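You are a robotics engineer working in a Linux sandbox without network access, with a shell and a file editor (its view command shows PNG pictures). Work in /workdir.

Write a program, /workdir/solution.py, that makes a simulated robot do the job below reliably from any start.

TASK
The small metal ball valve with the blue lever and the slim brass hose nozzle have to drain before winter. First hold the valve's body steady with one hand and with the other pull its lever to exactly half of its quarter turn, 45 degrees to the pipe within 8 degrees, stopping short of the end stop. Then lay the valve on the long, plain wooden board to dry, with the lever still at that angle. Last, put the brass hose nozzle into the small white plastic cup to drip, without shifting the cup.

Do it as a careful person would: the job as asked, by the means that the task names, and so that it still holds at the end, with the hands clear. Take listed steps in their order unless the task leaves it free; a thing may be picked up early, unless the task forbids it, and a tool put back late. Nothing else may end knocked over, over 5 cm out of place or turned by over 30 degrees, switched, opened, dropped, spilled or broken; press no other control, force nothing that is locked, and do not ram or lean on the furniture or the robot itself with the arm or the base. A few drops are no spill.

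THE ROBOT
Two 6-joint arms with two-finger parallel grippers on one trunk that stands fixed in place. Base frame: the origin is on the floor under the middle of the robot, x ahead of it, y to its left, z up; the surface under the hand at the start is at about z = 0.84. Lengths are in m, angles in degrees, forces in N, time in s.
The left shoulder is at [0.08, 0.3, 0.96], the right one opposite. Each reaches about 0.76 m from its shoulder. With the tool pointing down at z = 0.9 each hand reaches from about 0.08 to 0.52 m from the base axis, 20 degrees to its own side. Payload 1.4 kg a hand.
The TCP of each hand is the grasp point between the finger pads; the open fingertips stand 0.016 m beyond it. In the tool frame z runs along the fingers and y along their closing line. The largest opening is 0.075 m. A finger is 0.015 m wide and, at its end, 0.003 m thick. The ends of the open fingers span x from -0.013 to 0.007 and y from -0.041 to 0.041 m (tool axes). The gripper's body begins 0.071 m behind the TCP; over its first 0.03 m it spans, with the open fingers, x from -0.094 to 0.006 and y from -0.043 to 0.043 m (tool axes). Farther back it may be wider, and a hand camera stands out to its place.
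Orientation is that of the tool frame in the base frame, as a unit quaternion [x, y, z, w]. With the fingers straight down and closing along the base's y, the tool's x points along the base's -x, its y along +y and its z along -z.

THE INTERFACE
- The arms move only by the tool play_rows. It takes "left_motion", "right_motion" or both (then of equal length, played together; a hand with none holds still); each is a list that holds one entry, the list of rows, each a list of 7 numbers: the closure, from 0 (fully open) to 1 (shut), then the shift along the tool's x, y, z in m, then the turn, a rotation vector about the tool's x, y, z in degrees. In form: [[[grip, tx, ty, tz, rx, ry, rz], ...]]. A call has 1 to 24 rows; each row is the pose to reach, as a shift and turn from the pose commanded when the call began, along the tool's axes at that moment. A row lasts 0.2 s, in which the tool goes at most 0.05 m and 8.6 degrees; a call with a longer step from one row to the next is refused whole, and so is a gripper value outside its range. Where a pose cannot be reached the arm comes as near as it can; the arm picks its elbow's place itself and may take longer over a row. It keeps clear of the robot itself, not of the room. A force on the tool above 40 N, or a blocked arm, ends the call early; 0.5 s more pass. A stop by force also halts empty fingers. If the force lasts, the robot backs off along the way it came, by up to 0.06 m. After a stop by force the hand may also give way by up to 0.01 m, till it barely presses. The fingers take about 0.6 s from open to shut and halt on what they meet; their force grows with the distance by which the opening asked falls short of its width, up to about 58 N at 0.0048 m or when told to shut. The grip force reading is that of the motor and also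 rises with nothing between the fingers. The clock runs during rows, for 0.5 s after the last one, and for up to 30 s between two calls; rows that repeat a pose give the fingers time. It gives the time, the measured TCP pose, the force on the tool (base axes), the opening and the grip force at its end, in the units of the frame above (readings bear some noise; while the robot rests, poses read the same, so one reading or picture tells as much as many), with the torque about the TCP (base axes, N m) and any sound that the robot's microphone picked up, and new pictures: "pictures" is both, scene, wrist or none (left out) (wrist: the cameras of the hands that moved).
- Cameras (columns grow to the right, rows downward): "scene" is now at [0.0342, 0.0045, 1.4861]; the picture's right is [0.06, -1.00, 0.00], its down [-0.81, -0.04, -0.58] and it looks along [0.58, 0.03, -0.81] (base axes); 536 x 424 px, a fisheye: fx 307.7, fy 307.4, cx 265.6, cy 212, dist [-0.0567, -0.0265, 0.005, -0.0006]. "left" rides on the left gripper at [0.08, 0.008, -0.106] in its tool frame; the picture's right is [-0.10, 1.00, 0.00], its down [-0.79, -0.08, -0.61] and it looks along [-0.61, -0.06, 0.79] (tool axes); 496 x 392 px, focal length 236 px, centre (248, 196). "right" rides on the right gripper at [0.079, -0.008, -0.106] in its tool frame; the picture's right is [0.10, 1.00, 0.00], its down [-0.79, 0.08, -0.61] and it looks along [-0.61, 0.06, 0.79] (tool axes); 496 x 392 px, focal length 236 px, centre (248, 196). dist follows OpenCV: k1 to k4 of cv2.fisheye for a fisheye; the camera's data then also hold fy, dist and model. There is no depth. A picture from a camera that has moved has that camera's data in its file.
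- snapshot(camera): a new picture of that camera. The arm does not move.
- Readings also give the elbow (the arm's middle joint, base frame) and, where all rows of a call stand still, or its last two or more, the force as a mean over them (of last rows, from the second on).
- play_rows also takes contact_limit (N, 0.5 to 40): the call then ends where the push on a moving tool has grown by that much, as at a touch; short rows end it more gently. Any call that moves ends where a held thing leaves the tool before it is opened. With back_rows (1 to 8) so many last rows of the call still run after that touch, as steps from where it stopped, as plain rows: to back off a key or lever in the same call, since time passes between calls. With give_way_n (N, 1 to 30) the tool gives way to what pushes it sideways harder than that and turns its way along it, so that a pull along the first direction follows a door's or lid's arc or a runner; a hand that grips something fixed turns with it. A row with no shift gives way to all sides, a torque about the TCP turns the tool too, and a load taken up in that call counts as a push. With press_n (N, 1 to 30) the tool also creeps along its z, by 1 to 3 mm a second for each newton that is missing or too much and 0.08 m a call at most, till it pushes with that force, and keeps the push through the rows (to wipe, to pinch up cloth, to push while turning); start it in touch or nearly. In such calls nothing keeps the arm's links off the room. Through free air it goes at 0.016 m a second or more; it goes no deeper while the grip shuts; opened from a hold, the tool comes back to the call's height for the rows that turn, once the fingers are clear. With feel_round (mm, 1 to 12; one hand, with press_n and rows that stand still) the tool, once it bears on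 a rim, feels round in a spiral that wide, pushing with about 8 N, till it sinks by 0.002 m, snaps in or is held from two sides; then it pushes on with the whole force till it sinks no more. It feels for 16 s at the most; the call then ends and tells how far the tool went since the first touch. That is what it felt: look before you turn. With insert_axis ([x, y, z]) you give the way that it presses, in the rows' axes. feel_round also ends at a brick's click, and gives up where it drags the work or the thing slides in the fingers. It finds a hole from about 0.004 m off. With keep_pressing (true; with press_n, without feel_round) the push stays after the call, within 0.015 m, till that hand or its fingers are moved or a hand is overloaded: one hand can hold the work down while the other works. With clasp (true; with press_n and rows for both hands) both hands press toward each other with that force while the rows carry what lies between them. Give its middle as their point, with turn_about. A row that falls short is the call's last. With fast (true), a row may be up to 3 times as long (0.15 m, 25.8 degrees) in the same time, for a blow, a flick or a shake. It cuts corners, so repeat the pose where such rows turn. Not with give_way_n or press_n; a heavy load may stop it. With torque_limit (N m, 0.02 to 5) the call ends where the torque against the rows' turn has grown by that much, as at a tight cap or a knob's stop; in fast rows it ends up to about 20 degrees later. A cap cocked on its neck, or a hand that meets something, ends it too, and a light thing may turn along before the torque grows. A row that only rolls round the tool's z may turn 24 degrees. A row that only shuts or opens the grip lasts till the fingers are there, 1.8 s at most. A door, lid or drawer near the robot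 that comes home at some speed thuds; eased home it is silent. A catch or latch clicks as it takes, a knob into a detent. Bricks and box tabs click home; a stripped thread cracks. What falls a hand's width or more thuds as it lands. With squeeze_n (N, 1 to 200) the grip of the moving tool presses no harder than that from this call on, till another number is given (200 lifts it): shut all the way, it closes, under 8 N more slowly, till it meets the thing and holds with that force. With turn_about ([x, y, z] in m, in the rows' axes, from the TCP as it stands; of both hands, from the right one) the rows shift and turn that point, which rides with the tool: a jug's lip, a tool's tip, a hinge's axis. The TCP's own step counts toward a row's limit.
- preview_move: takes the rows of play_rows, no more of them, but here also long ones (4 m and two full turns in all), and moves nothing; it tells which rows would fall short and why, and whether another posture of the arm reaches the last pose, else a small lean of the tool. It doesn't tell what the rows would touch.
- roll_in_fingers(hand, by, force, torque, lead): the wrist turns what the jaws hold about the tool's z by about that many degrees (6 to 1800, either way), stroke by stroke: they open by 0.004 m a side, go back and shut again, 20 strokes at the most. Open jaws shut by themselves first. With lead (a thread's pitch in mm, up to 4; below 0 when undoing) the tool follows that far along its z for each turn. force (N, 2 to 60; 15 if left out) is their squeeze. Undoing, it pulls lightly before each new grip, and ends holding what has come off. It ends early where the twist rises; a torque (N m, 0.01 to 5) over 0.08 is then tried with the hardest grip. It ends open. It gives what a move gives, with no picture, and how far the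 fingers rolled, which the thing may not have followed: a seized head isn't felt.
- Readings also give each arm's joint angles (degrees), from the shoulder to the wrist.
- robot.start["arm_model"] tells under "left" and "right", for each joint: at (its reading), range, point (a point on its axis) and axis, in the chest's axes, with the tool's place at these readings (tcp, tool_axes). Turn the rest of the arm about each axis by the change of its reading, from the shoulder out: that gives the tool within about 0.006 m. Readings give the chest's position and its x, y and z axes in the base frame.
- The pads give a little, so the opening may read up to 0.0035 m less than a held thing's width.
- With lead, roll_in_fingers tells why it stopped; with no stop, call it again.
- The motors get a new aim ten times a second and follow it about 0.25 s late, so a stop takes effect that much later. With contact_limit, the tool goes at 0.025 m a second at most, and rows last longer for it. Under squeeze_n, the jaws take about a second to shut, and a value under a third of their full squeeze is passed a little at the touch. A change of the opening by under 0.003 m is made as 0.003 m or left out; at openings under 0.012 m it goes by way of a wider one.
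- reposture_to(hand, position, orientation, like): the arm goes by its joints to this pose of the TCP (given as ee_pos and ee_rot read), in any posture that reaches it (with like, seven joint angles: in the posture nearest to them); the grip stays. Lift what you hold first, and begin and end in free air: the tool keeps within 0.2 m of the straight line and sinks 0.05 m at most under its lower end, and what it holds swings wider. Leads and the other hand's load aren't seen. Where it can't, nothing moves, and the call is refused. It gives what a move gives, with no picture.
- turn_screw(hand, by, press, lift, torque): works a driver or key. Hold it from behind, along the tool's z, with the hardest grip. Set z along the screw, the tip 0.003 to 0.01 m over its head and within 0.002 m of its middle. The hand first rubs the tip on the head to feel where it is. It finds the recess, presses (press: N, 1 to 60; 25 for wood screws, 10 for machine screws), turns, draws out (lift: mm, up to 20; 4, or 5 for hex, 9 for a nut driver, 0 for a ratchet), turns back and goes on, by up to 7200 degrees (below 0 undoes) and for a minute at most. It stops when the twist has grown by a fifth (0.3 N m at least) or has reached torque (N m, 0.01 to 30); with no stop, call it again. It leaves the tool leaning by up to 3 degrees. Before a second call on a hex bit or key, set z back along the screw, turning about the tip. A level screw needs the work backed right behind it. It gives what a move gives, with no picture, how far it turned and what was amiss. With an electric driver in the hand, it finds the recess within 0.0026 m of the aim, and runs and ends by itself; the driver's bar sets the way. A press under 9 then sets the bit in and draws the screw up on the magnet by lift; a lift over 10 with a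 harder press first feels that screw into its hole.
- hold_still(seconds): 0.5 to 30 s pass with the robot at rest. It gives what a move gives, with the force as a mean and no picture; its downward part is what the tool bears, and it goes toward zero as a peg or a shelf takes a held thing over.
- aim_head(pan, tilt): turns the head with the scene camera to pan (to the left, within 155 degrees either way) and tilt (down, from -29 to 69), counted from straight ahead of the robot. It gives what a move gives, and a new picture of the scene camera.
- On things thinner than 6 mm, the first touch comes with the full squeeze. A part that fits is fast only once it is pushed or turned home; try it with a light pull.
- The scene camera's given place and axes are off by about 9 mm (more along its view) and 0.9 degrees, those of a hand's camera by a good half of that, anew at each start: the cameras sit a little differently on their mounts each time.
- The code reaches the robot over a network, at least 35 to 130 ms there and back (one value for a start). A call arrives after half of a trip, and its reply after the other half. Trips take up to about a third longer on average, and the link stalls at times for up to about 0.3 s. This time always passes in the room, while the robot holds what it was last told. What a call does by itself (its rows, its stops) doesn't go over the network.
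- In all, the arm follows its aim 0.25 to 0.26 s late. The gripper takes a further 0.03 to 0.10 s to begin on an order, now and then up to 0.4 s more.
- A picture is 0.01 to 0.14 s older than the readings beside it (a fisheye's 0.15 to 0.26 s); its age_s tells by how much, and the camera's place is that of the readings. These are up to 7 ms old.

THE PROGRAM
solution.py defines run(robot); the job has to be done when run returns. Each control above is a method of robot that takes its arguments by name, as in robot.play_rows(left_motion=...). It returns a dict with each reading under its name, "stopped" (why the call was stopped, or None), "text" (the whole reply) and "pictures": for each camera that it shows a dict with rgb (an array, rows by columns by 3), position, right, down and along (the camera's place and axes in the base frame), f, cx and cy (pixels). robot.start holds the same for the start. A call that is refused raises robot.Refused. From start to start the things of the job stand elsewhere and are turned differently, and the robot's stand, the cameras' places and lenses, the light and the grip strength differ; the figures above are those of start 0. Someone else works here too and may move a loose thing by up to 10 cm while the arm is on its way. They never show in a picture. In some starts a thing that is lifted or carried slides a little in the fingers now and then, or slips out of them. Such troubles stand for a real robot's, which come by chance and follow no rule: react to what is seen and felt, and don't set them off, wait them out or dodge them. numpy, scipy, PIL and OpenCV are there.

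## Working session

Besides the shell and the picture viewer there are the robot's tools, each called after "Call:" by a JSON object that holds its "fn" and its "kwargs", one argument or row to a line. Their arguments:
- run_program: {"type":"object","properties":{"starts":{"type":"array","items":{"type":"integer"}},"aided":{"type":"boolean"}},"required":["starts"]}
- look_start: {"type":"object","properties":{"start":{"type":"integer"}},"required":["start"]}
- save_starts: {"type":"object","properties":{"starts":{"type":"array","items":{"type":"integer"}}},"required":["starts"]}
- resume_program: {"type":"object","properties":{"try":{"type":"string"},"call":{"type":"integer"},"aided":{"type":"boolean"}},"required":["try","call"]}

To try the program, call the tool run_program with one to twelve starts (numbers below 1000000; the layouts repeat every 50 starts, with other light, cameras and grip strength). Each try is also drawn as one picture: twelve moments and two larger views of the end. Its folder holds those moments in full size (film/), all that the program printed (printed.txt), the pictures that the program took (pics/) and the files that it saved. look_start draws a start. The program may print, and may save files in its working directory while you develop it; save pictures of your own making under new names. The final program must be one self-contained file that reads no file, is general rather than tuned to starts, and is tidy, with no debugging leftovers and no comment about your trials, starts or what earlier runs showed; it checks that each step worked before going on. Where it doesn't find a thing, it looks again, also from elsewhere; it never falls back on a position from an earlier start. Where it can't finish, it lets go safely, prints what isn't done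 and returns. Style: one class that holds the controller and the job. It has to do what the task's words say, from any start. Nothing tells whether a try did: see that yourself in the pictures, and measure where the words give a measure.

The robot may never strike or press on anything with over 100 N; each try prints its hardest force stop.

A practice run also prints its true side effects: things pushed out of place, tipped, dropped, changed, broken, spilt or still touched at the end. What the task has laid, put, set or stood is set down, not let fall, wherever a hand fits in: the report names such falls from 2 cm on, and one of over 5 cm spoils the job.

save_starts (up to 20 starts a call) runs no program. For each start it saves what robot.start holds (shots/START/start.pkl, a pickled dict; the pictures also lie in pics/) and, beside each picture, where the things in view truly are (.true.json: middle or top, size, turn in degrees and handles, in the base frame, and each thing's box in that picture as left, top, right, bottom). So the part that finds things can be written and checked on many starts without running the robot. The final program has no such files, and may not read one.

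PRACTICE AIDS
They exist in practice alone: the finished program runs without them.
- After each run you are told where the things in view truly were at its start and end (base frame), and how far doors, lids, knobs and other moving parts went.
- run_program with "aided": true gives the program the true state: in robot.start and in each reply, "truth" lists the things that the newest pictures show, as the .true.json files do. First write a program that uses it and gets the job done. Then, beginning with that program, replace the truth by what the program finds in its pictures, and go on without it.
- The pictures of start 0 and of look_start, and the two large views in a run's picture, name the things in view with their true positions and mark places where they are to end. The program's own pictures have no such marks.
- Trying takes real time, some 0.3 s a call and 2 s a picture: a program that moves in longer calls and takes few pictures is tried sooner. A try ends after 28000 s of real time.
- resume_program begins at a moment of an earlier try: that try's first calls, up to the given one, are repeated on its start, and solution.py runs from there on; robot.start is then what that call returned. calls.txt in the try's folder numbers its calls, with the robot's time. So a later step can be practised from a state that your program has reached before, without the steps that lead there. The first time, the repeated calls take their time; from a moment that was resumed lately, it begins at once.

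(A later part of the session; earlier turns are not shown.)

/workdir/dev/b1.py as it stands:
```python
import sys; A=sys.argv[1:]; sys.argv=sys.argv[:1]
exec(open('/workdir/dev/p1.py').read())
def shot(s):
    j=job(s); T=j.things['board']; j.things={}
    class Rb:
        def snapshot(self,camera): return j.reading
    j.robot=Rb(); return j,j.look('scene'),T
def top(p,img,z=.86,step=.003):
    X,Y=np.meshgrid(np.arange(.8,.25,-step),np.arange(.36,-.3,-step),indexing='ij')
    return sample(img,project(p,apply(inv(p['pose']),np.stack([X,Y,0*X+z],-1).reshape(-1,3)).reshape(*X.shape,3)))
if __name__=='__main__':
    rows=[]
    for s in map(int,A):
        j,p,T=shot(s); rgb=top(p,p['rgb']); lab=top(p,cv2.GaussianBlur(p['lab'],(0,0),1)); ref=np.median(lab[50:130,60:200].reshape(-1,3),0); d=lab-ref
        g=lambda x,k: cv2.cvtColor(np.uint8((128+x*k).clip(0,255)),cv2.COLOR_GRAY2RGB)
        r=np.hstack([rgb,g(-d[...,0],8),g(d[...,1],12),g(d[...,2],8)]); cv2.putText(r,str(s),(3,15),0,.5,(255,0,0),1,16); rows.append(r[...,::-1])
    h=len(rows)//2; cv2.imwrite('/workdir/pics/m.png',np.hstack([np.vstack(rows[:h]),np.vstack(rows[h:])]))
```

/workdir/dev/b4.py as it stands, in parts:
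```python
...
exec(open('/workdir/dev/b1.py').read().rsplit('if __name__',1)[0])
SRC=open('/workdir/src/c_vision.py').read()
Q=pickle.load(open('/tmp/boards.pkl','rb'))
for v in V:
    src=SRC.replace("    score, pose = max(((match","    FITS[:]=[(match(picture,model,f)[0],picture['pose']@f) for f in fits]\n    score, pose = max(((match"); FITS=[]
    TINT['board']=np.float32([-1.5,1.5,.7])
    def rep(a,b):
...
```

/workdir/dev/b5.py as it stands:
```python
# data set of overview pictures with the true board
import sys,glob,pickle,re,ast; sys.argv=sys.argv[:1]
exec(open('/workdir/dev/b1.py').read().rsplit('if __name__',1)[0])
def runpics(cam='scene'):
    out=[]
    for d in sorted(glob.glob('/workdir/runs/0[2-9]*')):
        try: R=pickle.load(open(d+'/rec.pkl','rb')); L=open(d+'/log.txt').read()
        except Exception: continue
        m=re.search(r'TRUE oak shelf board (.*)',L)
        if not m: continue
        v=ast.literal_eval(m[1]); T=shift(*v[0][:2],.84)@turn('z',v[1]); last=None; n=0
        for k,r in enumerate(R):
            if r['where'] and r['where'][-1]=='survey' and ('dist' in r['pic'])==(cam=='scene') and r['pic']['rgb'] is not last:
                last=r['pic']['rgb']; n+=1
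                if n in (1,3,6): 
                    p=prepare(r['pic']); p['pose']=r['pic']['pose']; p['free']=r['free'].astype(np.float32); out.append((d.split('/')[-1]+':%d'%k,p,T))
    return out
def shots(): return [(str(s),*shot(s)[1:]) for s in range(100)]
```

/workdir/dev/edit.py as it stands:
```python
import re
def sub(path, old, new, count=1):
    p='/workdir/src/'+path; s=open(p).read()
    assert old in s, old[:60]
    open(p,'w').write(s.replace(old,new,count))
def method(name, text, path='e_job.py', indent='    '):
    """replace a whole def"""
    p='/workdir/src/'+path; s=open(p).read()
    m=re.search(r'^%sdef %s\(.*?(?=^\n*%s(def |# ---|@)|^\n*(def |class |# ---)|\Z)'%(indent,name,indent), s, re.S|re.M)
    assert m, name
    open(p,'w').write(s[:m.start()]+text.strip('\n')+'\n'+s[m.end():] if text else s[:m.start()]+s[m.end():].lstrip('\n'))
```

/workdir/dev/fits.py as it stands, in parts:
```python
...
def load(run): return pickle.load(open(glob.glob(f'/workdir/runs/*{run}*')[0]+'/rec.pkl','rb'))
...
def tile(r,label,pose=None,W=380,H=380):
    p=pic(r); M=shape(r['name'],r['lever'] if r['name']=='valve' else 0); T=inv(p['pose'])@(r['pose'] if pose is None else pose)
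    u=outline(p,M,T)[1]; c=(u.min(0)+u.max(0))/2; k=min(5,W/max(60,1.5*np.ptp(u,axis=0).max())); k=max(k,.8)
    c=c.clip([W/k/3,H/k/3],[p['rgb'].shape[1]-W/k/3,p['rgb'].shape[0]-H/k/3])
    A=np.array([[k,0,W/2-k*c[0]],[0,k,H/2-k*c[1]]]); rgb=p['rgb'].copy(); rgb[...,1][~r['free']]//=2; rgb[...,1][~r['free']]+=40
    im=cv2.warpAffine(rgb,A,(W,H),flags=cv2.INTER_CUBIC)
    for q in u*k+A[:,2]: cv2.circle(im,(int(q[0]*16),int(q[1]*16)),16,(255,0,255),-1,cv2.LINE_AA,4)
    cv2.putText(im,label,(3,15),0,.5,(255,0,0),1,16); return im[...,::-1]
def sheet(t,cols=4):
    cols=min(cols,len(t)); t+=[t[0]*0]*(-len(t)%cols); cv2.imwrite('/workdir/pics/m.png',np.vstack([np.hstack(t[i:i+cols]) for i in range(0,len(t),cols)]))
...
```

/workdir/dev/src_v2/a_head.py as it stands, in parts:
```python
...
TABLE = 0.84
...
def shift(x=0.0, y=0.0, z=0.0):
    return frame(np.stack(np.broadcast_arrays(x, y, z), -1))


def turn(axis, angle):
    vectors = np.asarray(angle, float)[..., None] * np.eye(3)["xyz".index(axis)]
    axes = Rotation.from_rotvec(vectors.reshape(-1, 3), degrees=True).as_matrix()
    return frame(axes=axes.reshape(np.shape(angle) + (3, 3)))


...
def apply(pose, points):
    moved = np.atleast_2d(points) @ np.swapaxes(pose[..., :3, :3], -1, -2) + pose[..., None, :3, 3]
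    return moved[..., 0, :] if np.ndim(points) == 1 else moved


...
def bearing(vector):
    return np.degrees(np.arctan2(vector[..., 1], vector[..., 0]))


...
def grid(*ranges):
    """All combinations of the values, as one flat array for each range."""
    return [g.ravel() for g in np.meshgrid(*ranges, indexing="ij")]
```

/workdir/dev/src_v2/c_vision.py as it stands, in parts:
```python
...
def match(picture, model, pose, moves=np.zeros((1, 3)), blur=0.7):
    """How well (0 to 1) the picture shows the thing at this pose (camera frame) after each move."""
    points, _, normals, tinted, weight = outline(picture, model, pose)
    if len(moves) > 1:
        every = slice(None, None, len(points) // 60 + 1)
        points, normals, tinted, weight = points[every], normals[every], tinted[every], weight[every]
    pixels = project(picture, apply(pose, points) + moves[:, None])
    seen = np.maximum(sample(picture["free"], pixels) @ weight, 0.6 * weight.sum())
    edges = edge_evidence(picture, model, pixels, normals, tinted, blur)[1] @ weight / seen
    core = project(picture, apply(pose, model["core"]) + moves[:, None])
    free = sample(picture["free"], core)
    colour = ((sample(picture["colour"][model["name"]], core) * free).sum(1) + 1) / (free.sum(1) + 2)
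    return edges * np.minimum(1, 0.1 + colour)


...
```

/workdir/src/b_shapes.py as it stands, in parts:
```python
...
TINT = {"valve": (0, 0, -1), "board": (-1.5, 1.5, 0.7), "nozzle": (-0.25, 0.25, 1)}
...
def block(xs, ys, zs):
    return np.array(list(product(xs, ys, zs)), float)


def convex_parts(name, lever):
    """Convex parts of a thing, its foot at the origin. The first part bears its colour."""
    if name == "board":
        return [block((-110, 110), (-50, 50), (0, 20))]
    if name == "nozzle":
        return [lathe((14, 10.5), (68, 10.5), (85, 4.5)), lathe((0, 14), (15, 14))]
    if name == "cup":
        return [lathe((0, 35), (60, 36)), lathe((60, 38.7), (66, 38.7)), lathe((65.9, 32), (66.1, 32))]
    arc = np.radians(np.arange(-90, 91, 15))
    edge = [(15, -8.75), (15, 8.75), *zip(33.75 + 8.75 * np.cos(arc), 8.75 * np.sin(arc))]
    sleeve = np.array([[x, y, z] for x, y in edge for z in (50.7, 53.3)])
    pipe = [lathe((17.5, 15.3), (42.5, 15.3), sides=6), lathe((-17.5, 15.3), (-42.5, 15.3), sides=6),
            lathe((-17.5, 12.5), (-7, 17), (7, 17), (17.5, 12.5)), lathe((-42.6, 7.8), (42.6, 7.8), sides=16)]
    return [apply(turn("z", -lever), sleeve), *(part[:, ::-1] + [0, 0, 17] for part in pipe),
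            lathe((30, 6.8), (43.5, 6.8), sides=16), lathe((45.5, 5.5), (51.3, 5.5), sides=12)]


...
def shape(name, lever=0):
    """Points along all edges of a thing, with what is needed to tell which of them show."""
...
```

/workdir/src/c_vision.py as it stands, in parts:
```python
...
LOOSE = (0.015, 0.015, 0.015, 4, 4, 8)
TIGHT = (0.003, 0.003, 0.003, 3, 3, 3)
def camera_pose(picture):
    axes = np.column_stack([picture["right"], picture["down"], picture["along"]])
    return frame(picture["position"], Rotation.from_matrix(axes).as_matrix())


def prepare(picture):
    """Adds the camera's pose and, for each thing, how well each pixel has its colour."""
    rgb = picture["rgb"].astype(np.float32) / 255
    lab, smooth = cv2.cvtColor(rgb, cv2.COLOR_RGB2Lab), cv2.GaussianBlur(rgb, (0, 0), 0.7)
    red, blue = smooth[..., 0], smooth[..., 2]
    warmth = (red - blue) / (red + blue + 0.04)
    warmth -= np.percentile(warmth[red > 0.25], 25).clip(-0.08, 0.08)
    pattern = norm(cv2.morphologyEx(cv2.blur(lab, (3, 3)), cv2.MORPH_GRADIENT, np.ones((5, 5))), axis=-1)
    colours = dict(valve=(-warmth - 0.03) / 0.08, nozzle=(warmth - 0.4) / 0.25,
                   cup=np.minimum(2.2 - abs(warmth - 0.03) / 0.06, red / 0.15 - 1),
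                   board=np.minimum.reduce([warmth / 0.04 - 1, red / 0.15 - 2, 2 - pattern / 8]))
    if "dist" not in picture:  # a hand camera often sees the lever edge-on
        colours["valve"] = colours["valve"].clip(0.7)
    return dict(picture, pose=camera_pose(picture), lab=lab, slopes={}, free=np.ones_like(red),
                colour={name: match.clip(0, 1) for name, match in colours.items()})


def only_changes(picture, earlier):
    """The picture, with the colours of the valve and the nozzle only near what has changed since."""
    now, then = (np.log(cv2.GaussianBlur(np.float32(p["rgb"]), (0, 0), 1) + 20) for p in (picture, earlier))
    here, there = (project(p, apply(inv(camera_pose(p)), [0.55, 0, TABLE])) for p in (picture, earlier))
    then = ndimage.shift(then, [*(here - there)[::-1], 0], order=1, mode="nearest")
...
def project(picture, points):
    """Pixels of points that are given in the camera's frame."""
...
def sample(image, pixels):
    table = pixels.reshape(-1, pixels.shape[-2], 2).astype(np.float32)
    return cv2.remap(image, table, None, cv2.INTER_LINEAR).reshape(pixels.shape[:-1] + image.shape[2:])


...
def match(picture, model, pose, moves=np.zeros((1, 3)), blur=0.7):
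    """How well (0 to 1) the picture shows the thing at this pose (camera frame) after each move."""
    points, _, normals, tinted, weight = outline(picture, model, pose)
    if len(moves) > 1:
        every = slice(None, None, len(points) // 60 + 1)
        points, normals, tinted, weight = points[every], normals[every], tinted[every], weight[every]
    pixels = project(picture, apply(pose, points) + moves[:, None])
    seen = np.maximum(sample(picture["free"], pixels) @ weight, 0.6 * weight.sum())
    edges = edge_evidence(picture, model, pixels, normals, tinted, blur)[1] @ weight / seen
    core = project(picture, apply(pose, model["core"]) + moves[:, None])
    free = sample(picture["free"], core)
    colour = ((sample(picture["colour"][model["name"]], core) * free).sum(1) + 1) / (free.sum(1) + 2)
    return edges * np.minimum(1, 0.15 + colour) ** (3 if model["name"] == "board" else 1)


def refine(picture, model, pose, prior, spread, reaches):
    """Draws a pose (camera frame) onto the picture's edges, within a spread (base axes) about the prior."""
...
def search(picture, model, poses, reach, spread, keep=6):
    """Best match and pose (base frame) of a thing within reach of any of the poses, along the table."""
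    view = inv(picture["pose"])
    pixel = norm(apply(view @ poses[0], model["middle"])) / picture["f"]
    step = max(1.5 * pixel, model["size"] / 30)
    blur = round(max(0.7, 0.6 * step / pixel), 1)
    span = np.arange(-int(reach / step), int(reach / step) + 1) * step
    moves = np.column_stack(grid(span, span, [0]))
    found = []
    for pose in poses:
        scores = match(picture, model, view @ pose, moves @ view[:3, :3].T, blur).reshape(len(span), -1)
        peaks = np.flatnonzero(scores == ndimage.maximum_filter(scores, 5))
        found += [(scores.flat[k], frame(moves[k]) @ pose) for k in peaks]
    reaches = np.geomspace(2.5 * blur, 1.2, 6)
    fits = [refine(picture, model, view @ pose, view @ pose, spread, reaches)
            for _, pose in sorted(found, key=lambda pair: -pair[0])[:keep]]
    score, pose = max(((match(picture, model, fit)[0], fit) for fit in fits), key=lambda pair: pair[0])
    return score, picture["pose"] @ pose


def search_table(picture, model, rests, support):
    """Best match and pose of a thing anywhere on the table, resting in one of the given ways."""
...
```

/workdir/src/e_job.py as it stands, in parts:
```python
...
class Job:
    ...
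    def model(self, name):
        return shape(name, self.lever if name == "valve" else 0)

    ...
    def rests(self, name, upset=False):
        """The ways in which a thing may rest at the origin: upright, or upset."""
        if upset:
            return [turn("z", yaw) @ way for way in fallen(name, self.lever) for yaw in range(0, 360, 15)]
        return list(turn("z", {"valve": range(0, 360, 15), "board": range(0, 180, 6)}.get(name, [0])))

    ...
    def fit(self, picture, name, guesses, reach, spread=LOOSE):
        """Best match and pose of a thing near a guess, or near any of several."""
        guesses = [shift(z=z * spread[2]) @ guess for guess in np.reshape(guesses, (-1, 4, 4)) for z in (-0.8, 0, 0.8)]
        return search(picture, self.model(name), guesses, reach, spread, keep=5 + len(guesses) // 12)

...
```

View /workdir/pics/m.png

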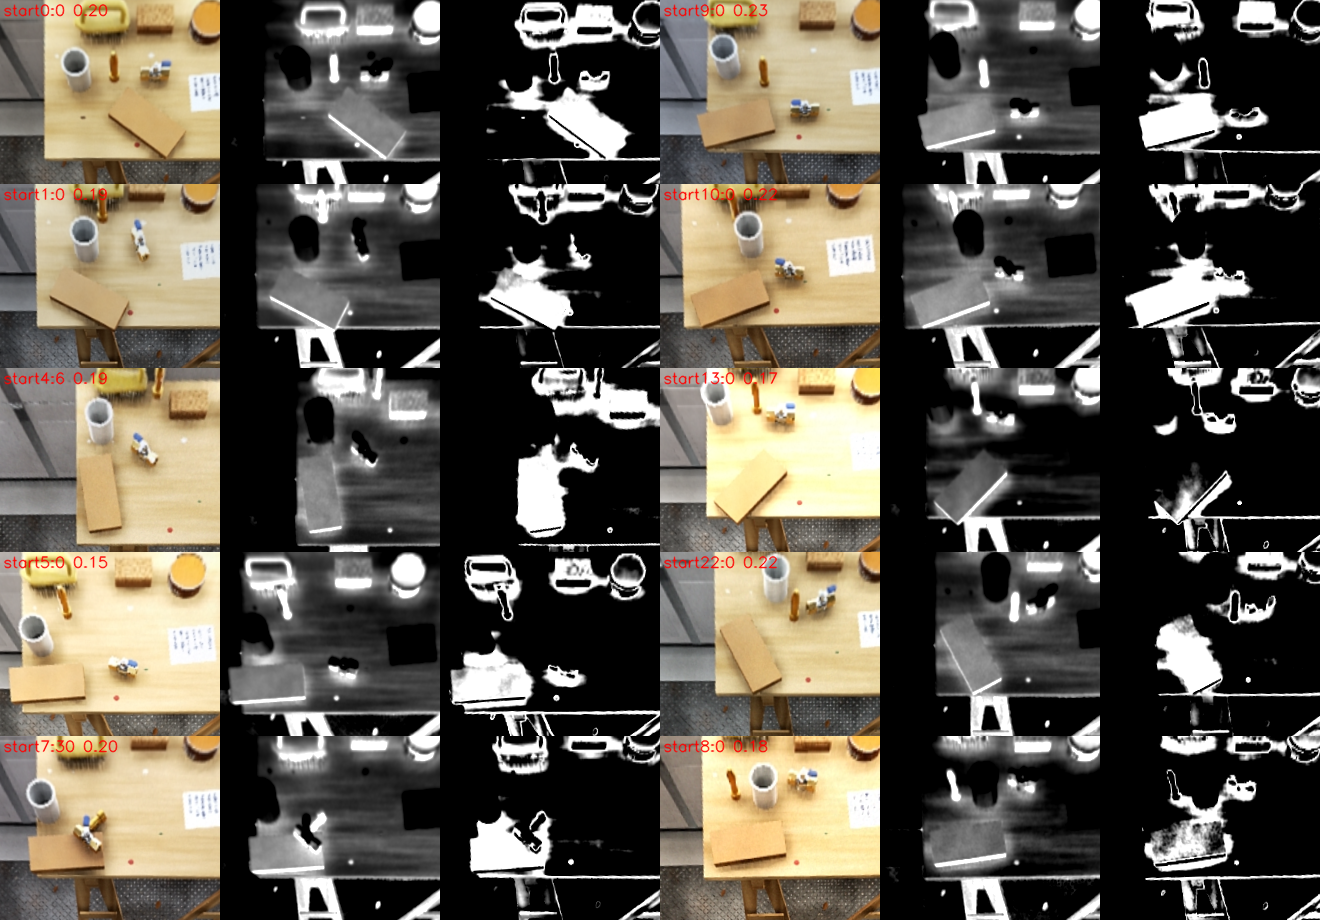

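```bash
cd /workdir; cat > /tmp/m3.py <<'E'
exec(open('/workdir/dev/b5.py').read())
D=runpics(); seen=set(); rows=[]
for n,p,T in D+[x for x in shots() if x[0] in ('70','74')]:
    key=n.split(':')[0][4:] or n
    if key in seen or n.endswith(':0') and key in('start4','start7') or key in ('start9','start10'): continue
    seen.add(key)
    smooth=cv2.GaussianBlur(p['rgb'].astype(np.float32)/255,(0,0),.7); red,green,blue=np.moveaxis(smooth,-1,0)
    w=(red-green)/(red+green+.04)
    x,y=grid(np.arange(.4,.72,.015),np.arange(-.3,.15,.015)); px=project(p,apply(inv(p['pose']),np.stack([x,y,0*x+.84],1)))
    t=np.median(sample(w,px)); d=w-t
    c=np.minimum.reduce([d/.015-.7,(.14-d)/.04,red/.15-2]).clip(0,1)
    g=lambda x: cv2.cvtColor(np.uint8((x*255).clip(0,255)),cv2.COLOR_GRAY2RGB)
    r=np.hstack([top(p,p['rgb']),g(top(p,.3+d*6)),g(top(p,c))]); cv2.putText(r,key+' %.2f'%t,(3,15),0,.5,(255,0,0),1,16); rows.append(r[...,::-1])
rows=rows[:10]; h=len(rows)//2; cv2.imwrite('/workdir/pics/m.png',np.hstack([np.vstack(rows[:h]),np.vstack(rows[h:2*h])]))
E
python3 /tmp/m3.py
```

```text
(no output)
```

View /workdir/pics/m.png

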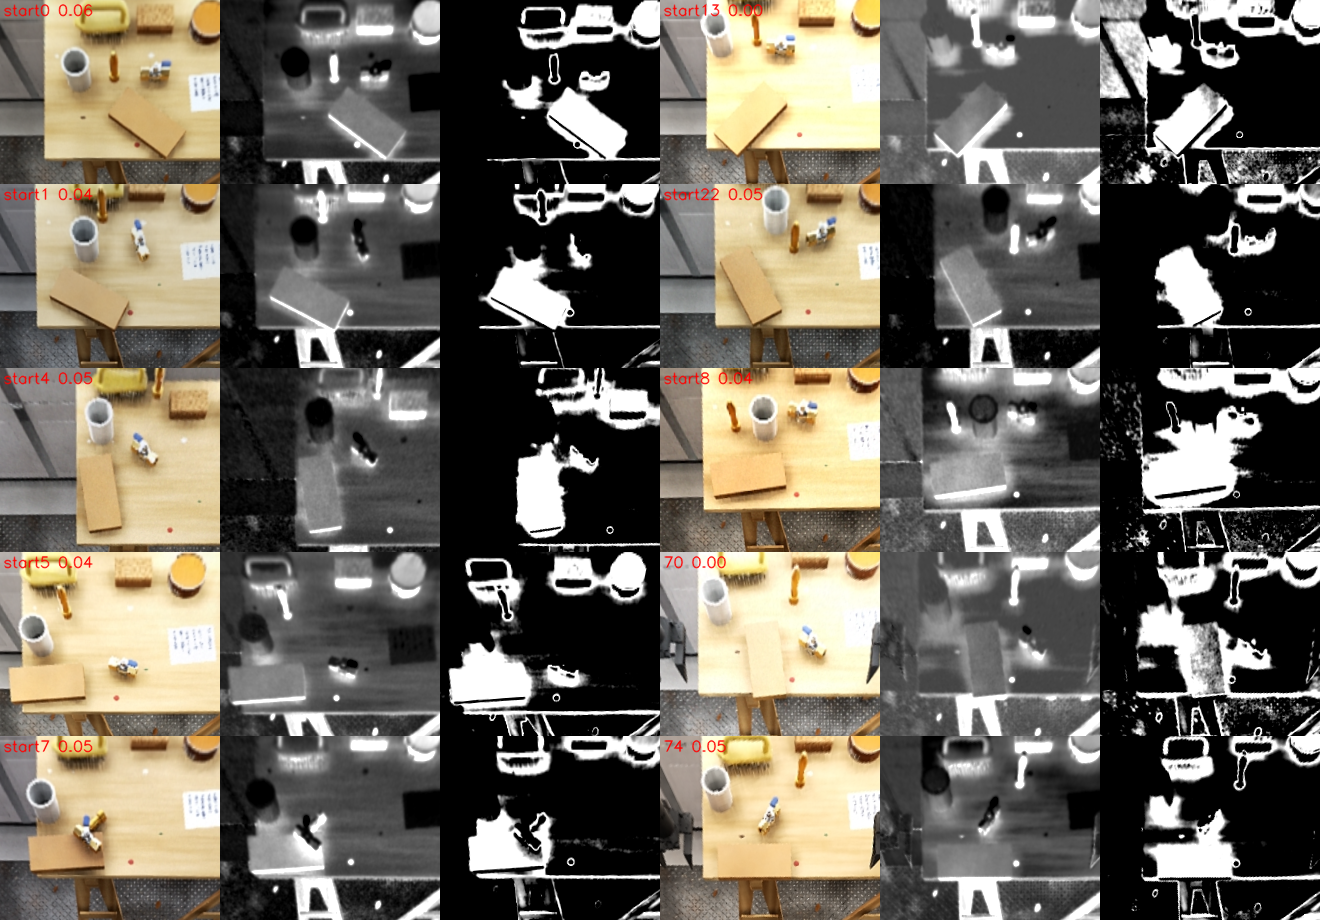

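```bash
cd /workdir; cat > /tmp/ed2.py <<'E'
import sys; sys.path.insert(0,'/workdir/dev')
from edit import *
method('prepare','''
def prepare(picture):
    """Adds the camera's pose and, for each thing, how well each pixel has its colour."""
    rgb, pose = picture["rgb"].astype(np.float32) / 255, camera_pose(picture)
    lab = cv2.cvtColor(rgb, cv2.COLOR_RGB2Lab)
    red, green, blue = cv2.split(cv2.GaussianBlur(rgb, (0, 0), 0.7))
    warmth, redness = (red - blue) / (red + blue + 0.04), (red - green) / (red + green + 0.04)
    warmth -= np.percentile(warmth[red > 0.25], 25).clip(-0.08, 0.08)
    table = project(picture, apply(inv(pose), block(np.linspace(0.4, 0.7, 20), np.linspace(-0.3, 0.15, 30), [TABLE])))
    wood = sample(redness, table)[sample(warmth, table) > 0.04]
    redness -= np.median(wood) if len(wood) else 0
    pattern = norm(cv2.morphologyEx(cv2.blur(lab, (3, 3)), cv2.MORPH_GRADIENT, np.ones((5, 5))), axis=-1)
    board = np.minimum.reduce([redness / 0.015 - 0.6, 3.5 - redness / 0.04, warmth / 0.04 - 1, 3 - pattern / 6])
    colours = dict(valve=(-warmth - 0.03) / 0.08, nozzle=(warmth - 0.4) / 0.25,
                   cup=np.minimum(2.2 - abs(warmth - 0.03) / 0.06, red / 0.15 - 1),
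                   board=cv2.morphologyEx(board, cv2.MORPH_OPEN, np.ones((5, 5))))
    if "dist" not in picture:  # a hand camera often sees the lever edge-on
        colours["valve"] = colours["valve"].clip(0.7)
    return dict(picture, pose=pose, lab=lab, slopes={}, free=np.ones_like(red),
                colour={name: match.clip(0, 1) for name, match in colours.items()})
''','c_vision.py','')
sub('c_vision.py','np.minimum(1, 0.15 + colour) ** (3 if model["name"] == "board" else 1)','np.minimum(1, 0.1 + colour)')
E
python3 /tmp/ed2.py; cat > dev/b6.py <<'E'
# python3 dev/b6.py set "variant" ... : board search with variants
import sys; V=sys.argv[1:]
exec(open('/workdir/dev/b5.py').read())
SRC=open('/workdir/src/c_vision.py').read()
D={'runs':runpics,'shots':lambda:shots()[::2],'wrist':lambda:runpics('wrist')}[V[0]](); j=job(0); j.things={}
for v in V[1:]:
    src=SRC.replace("    score, pose = max(((match","    FITS[:]=[(match(picture,model,f)[0],picture['pose']@f) for f in fits]\n    score, pose = max(((match"); FITS=[]
    TINT['board']=(-1.5,1.5,.7)
    def rep(a,b):
        global src; assert a in src,a; src=src.replace(a,b)
    exec(v); exec(src); shape.cache_clear(); rows=[]; t0=time.time()
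    for n,p,T in D:
        p=dict(prepare(p),pose=p['pose'],free=p['free']); M=shape('board'); FITS[:]=[]
        search_table(p,M,j.rests('board'),j.support); dy=lambda P: abs((bearing(P[:3,0])-bearing(T[:3,0])+90)%180-90)
        near=lambda P: norm((P-T)[:2,3])<.05 and dy(P)<15
        tr=max([(a,P) for a,P in FITS if near(P)] or [(0,T)],key=lambda x:x[0]); fa=max([a for a,P in FITS if not near(P)] or [0]); ff=max([a for a,P in FITS if norm((P-T)[:2,3])>.09] or [0])
        rows.append((tr[0],fa,ff,dy(tr[1])))
    r=np.array(rows); print(V[0],v[:90],'\n  wrong',[D[k][0] for k in np.flatnonzero(r[:,0]<=r[:,1])],'true',np.percentile(r[:,0],[0,10,50]).round(2),'false',np.percentile(r[:,1],[50,90,100]).round(2),'far',np.percentile(r[:,2],[50,90,100]).round(2),'ratio',np.percentile(r[:,0]/(r[:,1]+.01),[2,10,50]).round(2),'yaw',np.percentile(r[:,3],[50,95]).round(1),'%.0fs'%(time.time()-t0),flush=True)
E
(timeout 560 python3 dev/b6.py runs "pass" "del TINT['board']" "TINT['board']=(-.7,2.5,.5)" > /tmp/o1 2>&1 &  timeout 560 python3 dev/b6.py shots "pass" "del TINT['board']" "TINT['board']=(-.7,2.5,.5)" > /tmp/o2 2>&1; wait); cat /tmp/o1 /tmp/o2
```

```text
runs pass 
  wrong [] true [0.26 0.34 0.45] false [0.24 0.38 0.43] far [0.21 0.26 0.28] ratio [1.28 1.4  1.64] yaw [0.6 1.6] 62s
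runs del TINT['board'] 
  wrong [] true [0.4  0.45 0.63] false [0.25 0.42 0.59] far [0.   0.25 0.31] ratio [1.27 1.43 1.87] yaw [0.3 1.4] 61s
runs TINT['board']=(-.7,2.5,.5) 
  wrong [] true [0.27 0.32 0.46] false [0.21 0.39 0.43] far [0.17 0.23 0.28] ratio [1.34 1.46 1.85] yaw [0.6 1.5] 59s
shots pass 
  wrong ['0', '4', '8', '16', '18', '34', '42', '44', '46', '50', '58', '70', '92', '94'] true [0.   0.   0.35] false [0.24 0.37 0.49] far [0.15 0.23 0.35] ratio [0.   0.   1.35] yaw [0.3 1. ] 97s
shots del TINT['board'] 
  wrong ['0', '8', '16', '18', '34', '42', '48', '50', '58', '70', '92'] true [0.   0.   0.54] false [0.23 0.46 0.56] far [0.   0.28 0.39] ratio [0.   0.   1.48] yaw [0.4 1.1] 94s
shots TINT['board']=(-.7,2.5,.5) 
  wrong ['0', '4', '8', '16', '18', '34', '42', '44', '46', '50', '58', '70', '92', '94'] true [0.   0.   0.38] false [0.23 0.36 0.49] far [0.15 0.25 0.33] ratio [0.   0.   1.39] yaw [0.3 1.2] 92s
```

```bash
cd /workdir; A="del TINT['board']; rep('[redness / 0.015 - 0.6,','[np.maximum(redness / 0.015 - 0.6, 0.55 * (red > 0.97)),')"; B="del TINT['board']; rep('[redness / 0.015 - 0.6,','[np.maximum(redness / 0.015 - 0.6, 0.55),')"; C="$A; rep('keep=14','keep=24')"; (timeout 570 python3 dev/b6.py runs "$A" "$B" > /tmp/o1 2>&1; timeout 300 python3 dev/b6.py wrist "$A" >> /tmp/o1 2>&1 ) &  timeout 570 python3 dev/b6.py shots "$A" "$B" "$C" > /tmp/o2 2>&1; wait; cat /tmp/o1 /tmp/o2
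```

```text
runs del TINT['board']; rep('[redness / 0.015 - 0.6,','[np.maximum(redness / 0.015 - 0.6, 0.55  
  wrong [] true [0.4  0.45 0.63] false [0.29 0.43 0.59] far [0.   0.25 0.31] ratio [1.27 1.43 1.75] yaw [0.3 1.4] 81s
runs del TINT['board']; rep('[redness / 0.015 - 0.6,','[np.maximum(redness / 0.015 - 0.6, 0.55) 
  wrong [] true [0.4  0.45 0.63] false [0.34 0.44 0.59] far [0.3  0.34 0.36] ratio [1.24 1.3  1.61] yaw [0.4 1.4] 123s
wrist del TINT['board']; rep('[redness / 0.015 - 0.6,','[np.maximum(redness / 0.015 - 0.6, 0.55  
  wrong ['026_start13:25', '026_start13:35', '026_start7:44', '026_start8:4'] true [0.   0.   0.37] false [0.28 0.35 0.44] far [0.2  0.31 0.44] ratio [0.   0.   1.32] yaw [0.8 7.7] 25s
shots del TINT['board']; rep('[redness / 0.015 - 0.6,','[np.maximum(redness / 0.015 - 0.6, 0.55  
  wrong ['0', '16', '48'] true [0.   0.34 0.54] false [0.29 0.47 0.56] far [0.22 0.34 0.39] ratio [0.85 1.09 1.5 ] yaw [0.4 1.4] 139s
shots del TINT['board']; rep('[redness / 0.015 - 0.6,','[np.maximum(redness / 0.015 - 0.6, 0.55) 
  wrong [] true [0.3  0.38 0.54] false [0.33 0.48 0.57] far [0.3  0.37 0.4 ] ratio [1.   1.09 1.45] yaw [0.4 1.4] 176s
shots del TINT['board']; rep('[redness / 0.015 - 0.6,','[np.maximum(redness / 0.015 - 0.6, 0.55  
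  wrong ['0', '16', '48'] true [0.   0.34 0.54] false [0.31 0.47 0.56] far [0.27 0.35 0.39] ratio [0.85 1.11 1.47] yaw [0.5 1.4] 146s
```

```bash
cd /workdir; grep -v "^ *\. " runs/026_start10/log.txt | sed -n '22,34p' | cut -c1-150;  sed -n '252,263p;318,335p;405,422p' runs/026_start10/log.txt | cut -c1-150; sed -n '28,37p' runs/026_start7/log.txt | cut -c1-150
```

```text
    choose_grasp <valve right c0.00 o75 D [-31 0 21|-180 40 -180]>
    travel r [527 -113 952|-98 40 -180] miss [0, -2, 5] clear 64 #15
    fit4 valve 0.60 [534 -28 846|86 -1 -4] d [-6, 0, 6]
    = find [534 -28 846|86 -1 -4]
    head_error [0.006, 0.0, 0.0] [532 -28 840|86 0 0]
    choose_grasp <valve right c0.00 o75 D [-31 0 21|-180 40 -180]>
    > take <valve right c0.00 o75 D [-31 0 21|-180 40 -180]> t=24 #16
         TRUE ball valve ([0.462, -0.047, 0.862], 67.0, 0)
      travel r [528 -91 914|-94 40 -180] miss [1, 0, 5] clear 25 #17
         TRUE ball valve ([0.45, -0.048, 0.862], 64.0, 0)
      fit5 valve 0.11 [515 0 852|87 2 1] d [-17, 29, 12]
      ! drain_valve/pick/take: RuntimeError('the valve is not where it was')
> recover t=26 #18
  board[719 -427 840|89 0 0] nozzle[694 129 840|0 0 0] cup[620 85 840|0 0 0] valve[463 157 840|65 0 0]
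  > pick valve t=315 #154
    choose_grasp <valve right c0.00 o75 D [-31 0 21|-180 40 -180]>
    travel r [427 79 952|-115 40 -180] miss [-4, -2, 1] clear 62 #155
    fit60 valve 0.59 [452 161 871|71 -2 -1] d [-12, 4, 31]
    = find [452 161 871|71 -2 -1]
    head_error [0.022, 0.0, 0.0] [451 160 840|71 0 0]
    choose_grasp <valve right c0.00 o75 D [-31 0 21|180 40 180]>
    > take <valve right c0.00 o75 D [-31 0 21|180 40 180]> t=322 #156
      travel r [430 100 914|-109 40 -180] miss [0, 0, 4] clear 26 #157
      fit61 valve 0.22 [464 191 844|71 3 -1] d [13, 32, 4]
      ! drain_valve/pick/take: RuntimeError('the valve is not where it was')
    settle l [402 51 960|-124 -8 -112] miss [1, -2, 1] clear 86 #191
    fit78 valve 0.59 [513 23 920|120 -17 -63] d [7, -2, 11]
    lever 45
       TRUE ball valve ([0.496, 0.008, 0.901], 114.0, 68)
    travel l [330 360 1030|180 10 180] miss [-3, -1, -2] clear 171 #194
  > lay_valve t=417 #194
    = choose_rest [759 -352 860|-9 0 0]
       TRUE ball valve ([0.702, -0.242, 0.927], 13.0, 12)
       TRUE ball valve ([0.663, -0.339, 0.92], -14.0, 6)
    > reposture right [633 -336 939|170 32 177] t=425 #196
         TRUE ball valve ([0.653, -0.338, 0.916], -14.0, 7)
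       TRUE ball valve ([0.652, -0.346, 0.891], -15.0, 8)
    > reposture right [627 -341 935|171 31 179] t=427 #198
         TRUE ball valve ([0.65, -0.346, 0.914], -15.0, 7)
       TRUE ball valve ([0.659, -0.347, 0.907], -15.0, 6)
    > reposture right [625 -341 929|171 30 180] t=429 #200
         TRUE ball valve ([0.645, -0.346, 0.895], -15.0, 9)
    ! drain_valve/lay_valve/travel: RuntimeError('the right arm does not get where it should')
    travel r [410 100 959|-131 32 -180] miss [-1, 1, 3] clear 63 #239
    fit98 valve 0.39 [487 192 852|52 -8 -1] d [27, 30, 12]
    fit99 valve 0.63 [458 158 869|60 -2 0] d [-6, 3, 17]
    = find [458 158 869|60 -2 0]
    head_error [0.019, -0.001, 0.0] [458 158 840|60 0 0]
    choose_grasp <valve right c0.14 o75 D [-31 0 21|170 32 180]>
    > take <valve right c0.14 o75 D [-31 0 21|170 32 180]> t=566 #240
      travel r [425 110 918|-130 32 -180] miss [-2, -1, 3] clear 27 #241
      fit100 valve 0.58 [457 154 869|60 -1 1] d [-1, -4, 29]
      head_error [0.02, 0.004, 0.0] [457 153 840|60 0 0]
      settle r [433 116 910|-131 33 179] miss [-1, -1, -2] clear 18 #246
      fit101 valve 0.54 [457 152 870|59 -1 1] d [-1, -2, 1]
      head_error [0.02, 0.005, 0.0] [457 152 840|59 0 0]
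      settle r [441 125 891|-131 33 179] miss [1, 0, -4] clear 16 #251
      fit102 valve 0.51 [456 150 869|59 -1 0] d [-1, -2, -1]
      head_error [0.021, 0.007, 0.0] [456 149 840|59 0 0]
      settle r [440 123 890|-131 33 -180] miss [1, 1, 12] clear 16 #256
      ! drain_valve/pick/take: RuntimeError('the hand does not get to the valve')
    travel r [526 -129 952|-147 40 -180] miss [-7, -2, 5] clear 67 #19
    fit6 valve 0.59 [600 -67 858|-144 4 3] d [0, 16, 18]
    = find [600 -67 858|-144 4 3]
    head_error [0.0, -0.016, 0.0] [598 -67 840|-144 0 0]
    choose_grasp <valve right c3.00 o75 - [31 0 21|0 40 180]>
    > take <valve right c3.00 o75 - [31 0 21|0 40 180]> t=36 #20
         TRUE ball valve ([0.629, -0.031, 0.862], -147.0, 0)
      travel r [547 -104 914|-144 40 180] miss [1, 2, 0] clear 24 #21
      fit7 valve 0.14 [582 -47 852|-137 -1 -1] d [-16, 20, 12]
      ! drain_valve/pick/take: RuntimeError('the valve is not where it was')
```

```bash
cd /workdir; cat > dev/l1.py <<'E'
# data set of lever readings with truth
import sys,glob,re,pickle,ast
exec(open('/workdir/dev/fits.py').read().split("if __name__")[0])
def levers(where=('read_lever',)):
    out=[]
    for d in sorted(glob.glob('/workdir/runs/0*')):
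        try: R=pickle.load(open(d+'/rec.pkl','rb')); L=open(d+'/log.txt').read().split('\n')
        except Exception: continue
        true=0
        for i,l in enumerate(L):
            s=l.strip()
            if s.startswith('TRUE ball valve lever'): true=float(s.split()[-1])
            m=re.match(r'fit(\d+) valve',s)
            if m and 'where' in R[int(m[1])] and R[int(m[1])]['where'][-1:] and R[int(m[1])]['where'][-1] in where:
                r=R[int(m[1])]; rd=[x.split()[1] for x in L[i+1:i+3] if x.strip().startswith('lever')]
                out.append((d.split('/')[-1]+':'+m[1],r,true,int(rd[0]) if rd else None))
    return out
if __name__=='__main__':
    D=[x for x in levers() if x[3] is not None]; print(len(D))
    print(' '.join('%s=%d/%.0f'%(n[1:3]+n[9:],rd,t) for n,r,t,rd in D))
    D.sort(key=lambda x:-abs(x[3]-x[2]+1.5)); sheet([tile(dict(r,lever=rd),'%s %d/%.0f %.2f'%(n[1:3]+n[9:],rd,t,r['score'])) for n,r,t,rd in D[:6]+D[-2:]])
E
python3 dev/l1.py
```

```text
73
193:9=4/0 193:12=42/45 199:10=0/0 199:13=45/46 199:18=43/46 199:29=44/46 200:35=1/0 200:38=44/46 201:9=0/0 201:12=40/46 201:15=56/56 201:18=42/46 204:12=-2/0 204:15=42/45 204:26=42/45 204:44=42/45 204:57=46/45 204:74=43/45 204:86=44/45 204:103=45/45 204:112=43/45 205:17=-3/0 205:20=38/44 205:26=38/43 205:29=40/43 205:32=44/48 207:16=4/0 207:19=40/42 207:22=41/42 207:25=48/51 209:21=2/0 209:24=44/48 2610:39=1/0 2610:42=40/42 2610:45=46/50 2610:78=45/50 2613:17=2/0 2613:20=42/44 2613:58=40/44 2613:61=47/49 2613:81=44/49 2613:105=47/49 2613:121=45/49 2622:31=0/0 2622:34=44/45 2622:55=44/45 2622:65=43/45 2622:79=48/45 2622:91=45/45 2622:108=44/45 2622:118=42/45 264:10=0/0 264:13=44/45 264:37=45/45 264:54=57/45 264:57=38/32 264:60=36/37 264:63=45/48 264:73=47/48 264:90=46/48 264:111=56/48 264:114=39/38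 264:117=41/42 267:29=-2/0 267:32=42/44 268:48=0/0 268:51=41/44 268:76=43/44 268:93=44/44 268:101=42/44 268:118=40/44 268:121=44/48 268:129=41/48
```

View /workdir/pics/m.png

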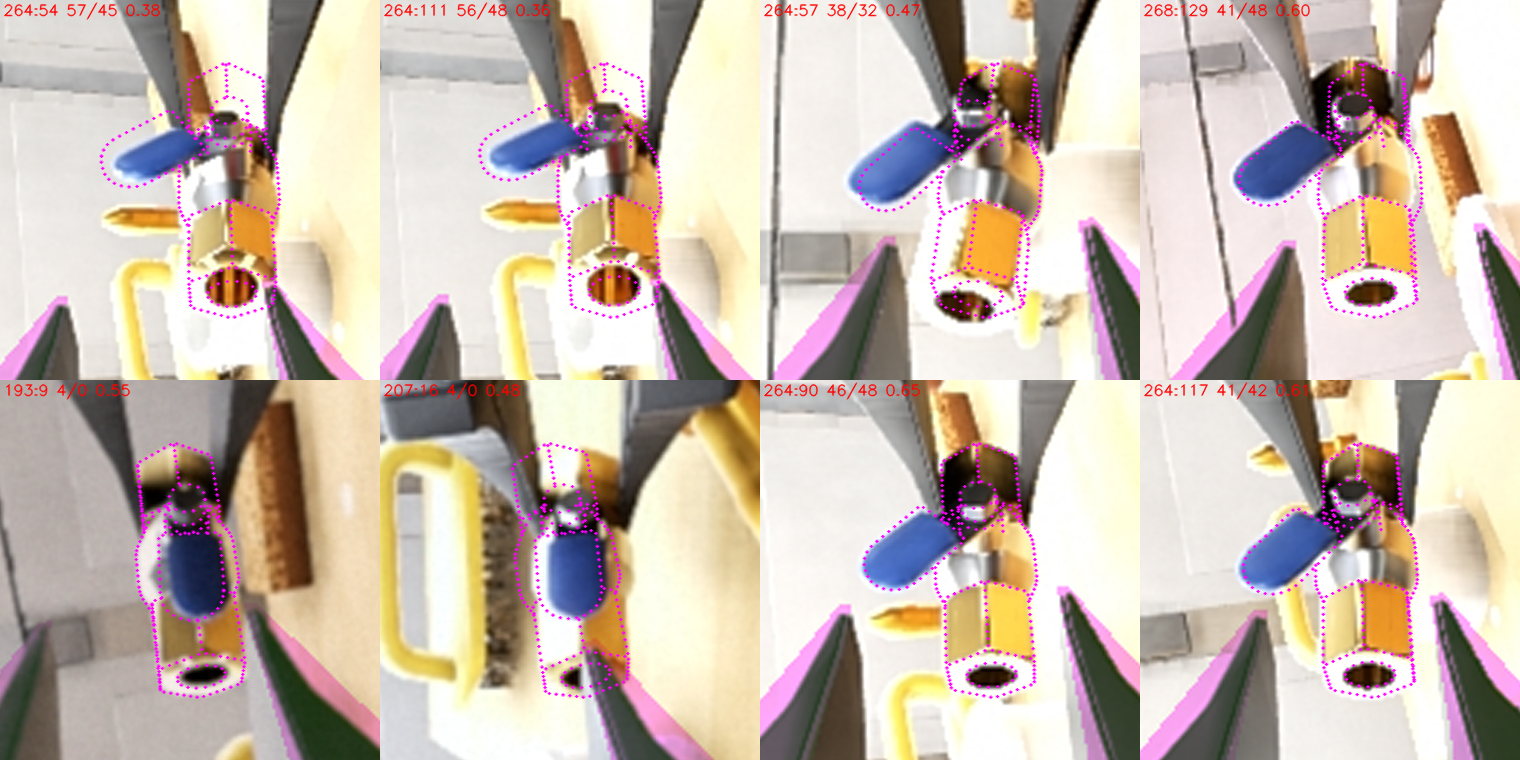

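```bash
cd /workdir; cat > dev/l2.py <<'E'
exec(open('/workdir/dev/l1.py').read().split("if __name__")[0])
D=[(n,r,t,pic(r)) for n,r,t,rd in levers() if rd is not None and abs(rd-t)<7.5 and n not in ('026_start4:57',)][::2]
SRC=open('/workdir/src/b_shapes.py').read()
P=dict(z0=50.7,z1=53.3,r0=15,r1=42.5,w=8.75)
def setup(P):
    s=SRC.replace('edge = [(15, -8.75), (15, 8.75), *zip(33.75 + 8.75 * np.cos(arc), 8.75 * np.sin(arc))]','edge = [({r0}, -{w}), ({r0}, {w}), *zip({r1} - {w} + {w} * np.cos(arc), {w} * np.sin(arc))]'.format(**P)).replace('(50.7, 53.3)','({z0}, {z1})'.format(**P))
    exec(s,globals())
def score(P):
    setup(P); sc=[]
    for n,r,t,p in D:
        M=shape('valve',round(t)); T=inv(p['pose'])@r['pose']; T=refine(p,M,T,T,(.01,.01,.01,5,5,5),(3,2,1.2,1.2)); sc.append(match(p,M,T)[0])
    return np.mean(sc)
best=score(P); print(best,flush=True)
for rnd,step in enumerate((1.2,.8,.5,.5)):
    for keys in (('z0','z1'),('z0',),('z1',),('r0',),('r1',),('w',)):
        for d in (step,-step):
            Q=dict(P); Q.update({k:round(P[k]+d*(.5 if k=='w' else 1),2) for k in keys})
            if Q['z1']<Q['z0']+.8: continue
            s=score(Q)
            if s>best: best,P=s,Q; break
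    print(round(best,4),P,flush=True)
E
timeout 570 python3 dev/l2.py; sed -n '36,46p;124,140p' runs/026_start8/log.txt | cut -c1-150
```

```text
      travel r [623 -119 912|-127 44 -180] miss [2, 2, 3] clear 25 #25
      fit9 valve 0.52 [656 -65 834|-113 0 -3] d [1, -2, -6]
      head_error [0.008, 0.001, 0.0] [657 -65 840|-113 0 0]
      settle r [635 -108 873|-130 44 177] miss [-1, -1, -1] clear 14 #27
      fit10 valve 0.49 [659 -65 836|-114 1 -1] d [2, 0, 2]
      head_error [0.006, 0.001, 0.0] [659 -66 840|-114 0 0]
      settle r [647 -94 856|-131 45 178] miss [1, 1, -2] clear -3 #30
      fit11 valve 0.43 [658 -67 834|-115 -2 -3] d [1, -1, -2]
      head_error [0.005, 0.002, 0.0] [660 -66 840|-115 0 0]
      settle r [647 -95 857|-132 41 177] miss [9, 2, 11] clear 7 #35
      ! drain_valve/pick/take: RuntimeError('the hand does not get to the valve')
    = find [445 -171 836|121 -1 0]
    head_error [0.016, -0.005, 0.0] [446 -172 840|121 0 0]
    choose_grasp <valve right c0.48 o75 D [-31 0 21|165 24 180]>
    > take <valve right c0.48 o75 D [-31 0 21|165 24 180]> t=195 #80
         TRUE ball valve ([0.449, -0.093, 0.862], 141.0, 0)
      travel r [467 -218 922|-74 24 180] miss [2, 3, -6] clear 21 #81
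      fit30 valve 0.29 [452 -141 851|117 -3 2] d [7, 29, 11]
      head_error [0.009, -0.034, 0.0] [453 -142 840|117 0 0]
      settle r [470 -181 893|-80 27 177] miss [-2, 0, -4] clear 15 #86
      fit31 valve 0.31 [453 -143 849|116 -2 2] d [1, -1, -2]
      head_error [0.007, -0.033, 0.0] [454 -144 840|116 0 0]
      settle r [468 -171 869|-80 25 178] miss [-1, 0, -3] clear 8 #89
      fit32 valve 0.30 [446 -129 846|112 3 1] d [-8, 16, -3]
      head_error [0.007, -0.033, 0.0] [446 -128 840|112 0 0]
      settle r [458 -157 869|-83 21 180] miss [2, 1, 3] clear 9 #94
      grip r 0.0
      ! drain_valve/pick/take: RuntimeError('the fingers missed the valve')Traceback (most recent call last):
  File "/workdir/dev/l2.py", line 1, in <module>
    exec(open('/workdir/dev/l1.py').read().split("if __name__")[0])
    ~~~~^^^^^^^^^^^^^^^^^^^^^^^^^^^^^^^^^^^^^^^^^^^^^^^^^^^^^^^^^^^
  File "<string>", line 3
    exec(open('/workdir/dev/fits.py').read().split("
                                                   ^
SyntaxError: unterminated string literal (detected at line 3)
```

```bash
cd /workdir; sed -i "1s/.*/exec(open('\/workdir\/dev\/l1.py').read().rsplit('if __name__',1)[0])/" dev/l2.py; timeout 570 python3 dev/l2.py
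```

```text
0.5977830464262069
0.61 {'z0': 50.7, 'z1': 52.1, 'r0': 13.8, 'r1': 42.5, 'w': 8.15}
0.613 {'z0': 49.9, 'z1': 51.3, 'r0': 14.6, 'r1': 42.5, 'w': 7.75}
0.6146 {'z0': 48.9, 'z1': 51.3, 'r0': 14.6, 'r1': 42.0, 'w': 7.75}
0.6152 {'z0': 48.9, 'z1': 51.3, 'r0': 14.1, 'r1': 42.0, 'w': 7.75}
```

```bash
cd /workdir; cat > dev/l3.py <<'E'
exec(open('/workdir/dev/l1.py').read().rsplit('if __name__',1)[0])
D=[(n,r,t,pic(r)) for n,r,t,rd in levers() if rd is not None]
SRC=open('/workdir/src/b_shapes.py').read()
def setup(P):
    s=SRC.replace('edge = [(15, -8.75), (15, 8.75), *zip(33.75 + 8.75 * np.cos(arc), 8.75 * np.sin(arc))]','edge = [({r0}, -{w}), ({r0}, {w}), *zip({r1} - {w} + {w} * np.cos(arc), {w} * np.sin(arc))]'.format(**P)).replace('(50.7, 53.3)','({z0}, {z1})'.format(**P))
    exec(s,globals())
def read(p,r,sags,spread):
    G=r['poses'][len(r['poses'])//2]; piv=shift(-.031,0,.021)
    gs=[shift(z=z*.015)@G@piv@turn('y',s)@inv(piv) for s in sags for z in (-.8,0,.8)]
    sc,pose=search(p,shape('valve',r['lever']),gs,.03,LOOSE,keep=5+len(gs)//3); pose=inv(p['pose'])@pose; lever=45
    for span,step in ((51,6),(6,2),(2,1)):
        angles=range(lever-span,lever+span+1,step)
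        fits=[refine(p,shape('valve',a),pose,pose,spread,(3,2,1.2)) for a in angles]
        ms=[match(p,shape('valve',a),f)[0] for a,f in zip(angles,fits)]; b=int(np.argmax(ms)); pose,lever=fits[b],angles[b]
    return lever,ms[b]
for v in sys.argv[1:]:
    P=dict(z0=49.2,z1=51.6,r0=14.3,r1=42,w=8); sags=(-8,0,10,20); spread=TIGHT; exec(v); setup(P)
    o=np.array([(*read(p,r,sags,spread),t) for n,r,t,p in D]); e=o[:,0]-o[:,2]; m=o[:,2]>20
    print(v,'err45 mean %.1f sd %.1f'%(e[m].mean(),e[m].std()),np.percentile(e[m],[0,10,50,90,100]).round(1),'err0',np.percentile(e[~m],[0,50,100]),'score',np.percentile(o[:,1],[0,10,50]).round(2),flush=True)
E
(timeout 575 python3 dev/l3.py "pass" "spread=(.005,.005,.005,6,6,6)" > /tmp/o1 2>&1 & timeout 575 python3 dev/l3.py "P=dict(z0=50.7,z1=53.3,r0=15,r1=42.5,w=8.75)" "P.update(z0=50.2,z1=52.6)" > /tmp/o2 2>&1; wait); cat /tmp/o1 /tmp/o2
```

```text
pass err45 mean -0.3 sd 1.5 [-3.8 -2.1 -0.6  1.5  4.4] err0 [-2.  1.  4.] score [0.55 0.59 0.63]
spread=(.005,.005,.005,6,6,6) err45 mean -0.4 sd 1.6 [-4.  -2.1 -0.5  1.4  4.4] err0 [-2.   0.5  4. ] score [0.57 0.59 0.63]
P=dict(z0=50.7,z1=53.3,r0=15,r1=42.5,w=8.75) err45 mean -2.2 sd 1.9 [-7.5 -4.1 -2.2  0.2  5.1] err0 [-4.  1.  4.] score [0.51 0.57 0.61]
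P.update(z0=50.2,z1=52.6) err45 mean -1.2 sd 1.5 [-4.7 -2.5 -1.3  0.2  5.1] err0 [-2.   0.5  4. ] score [0.39 0.59 0.62]
```

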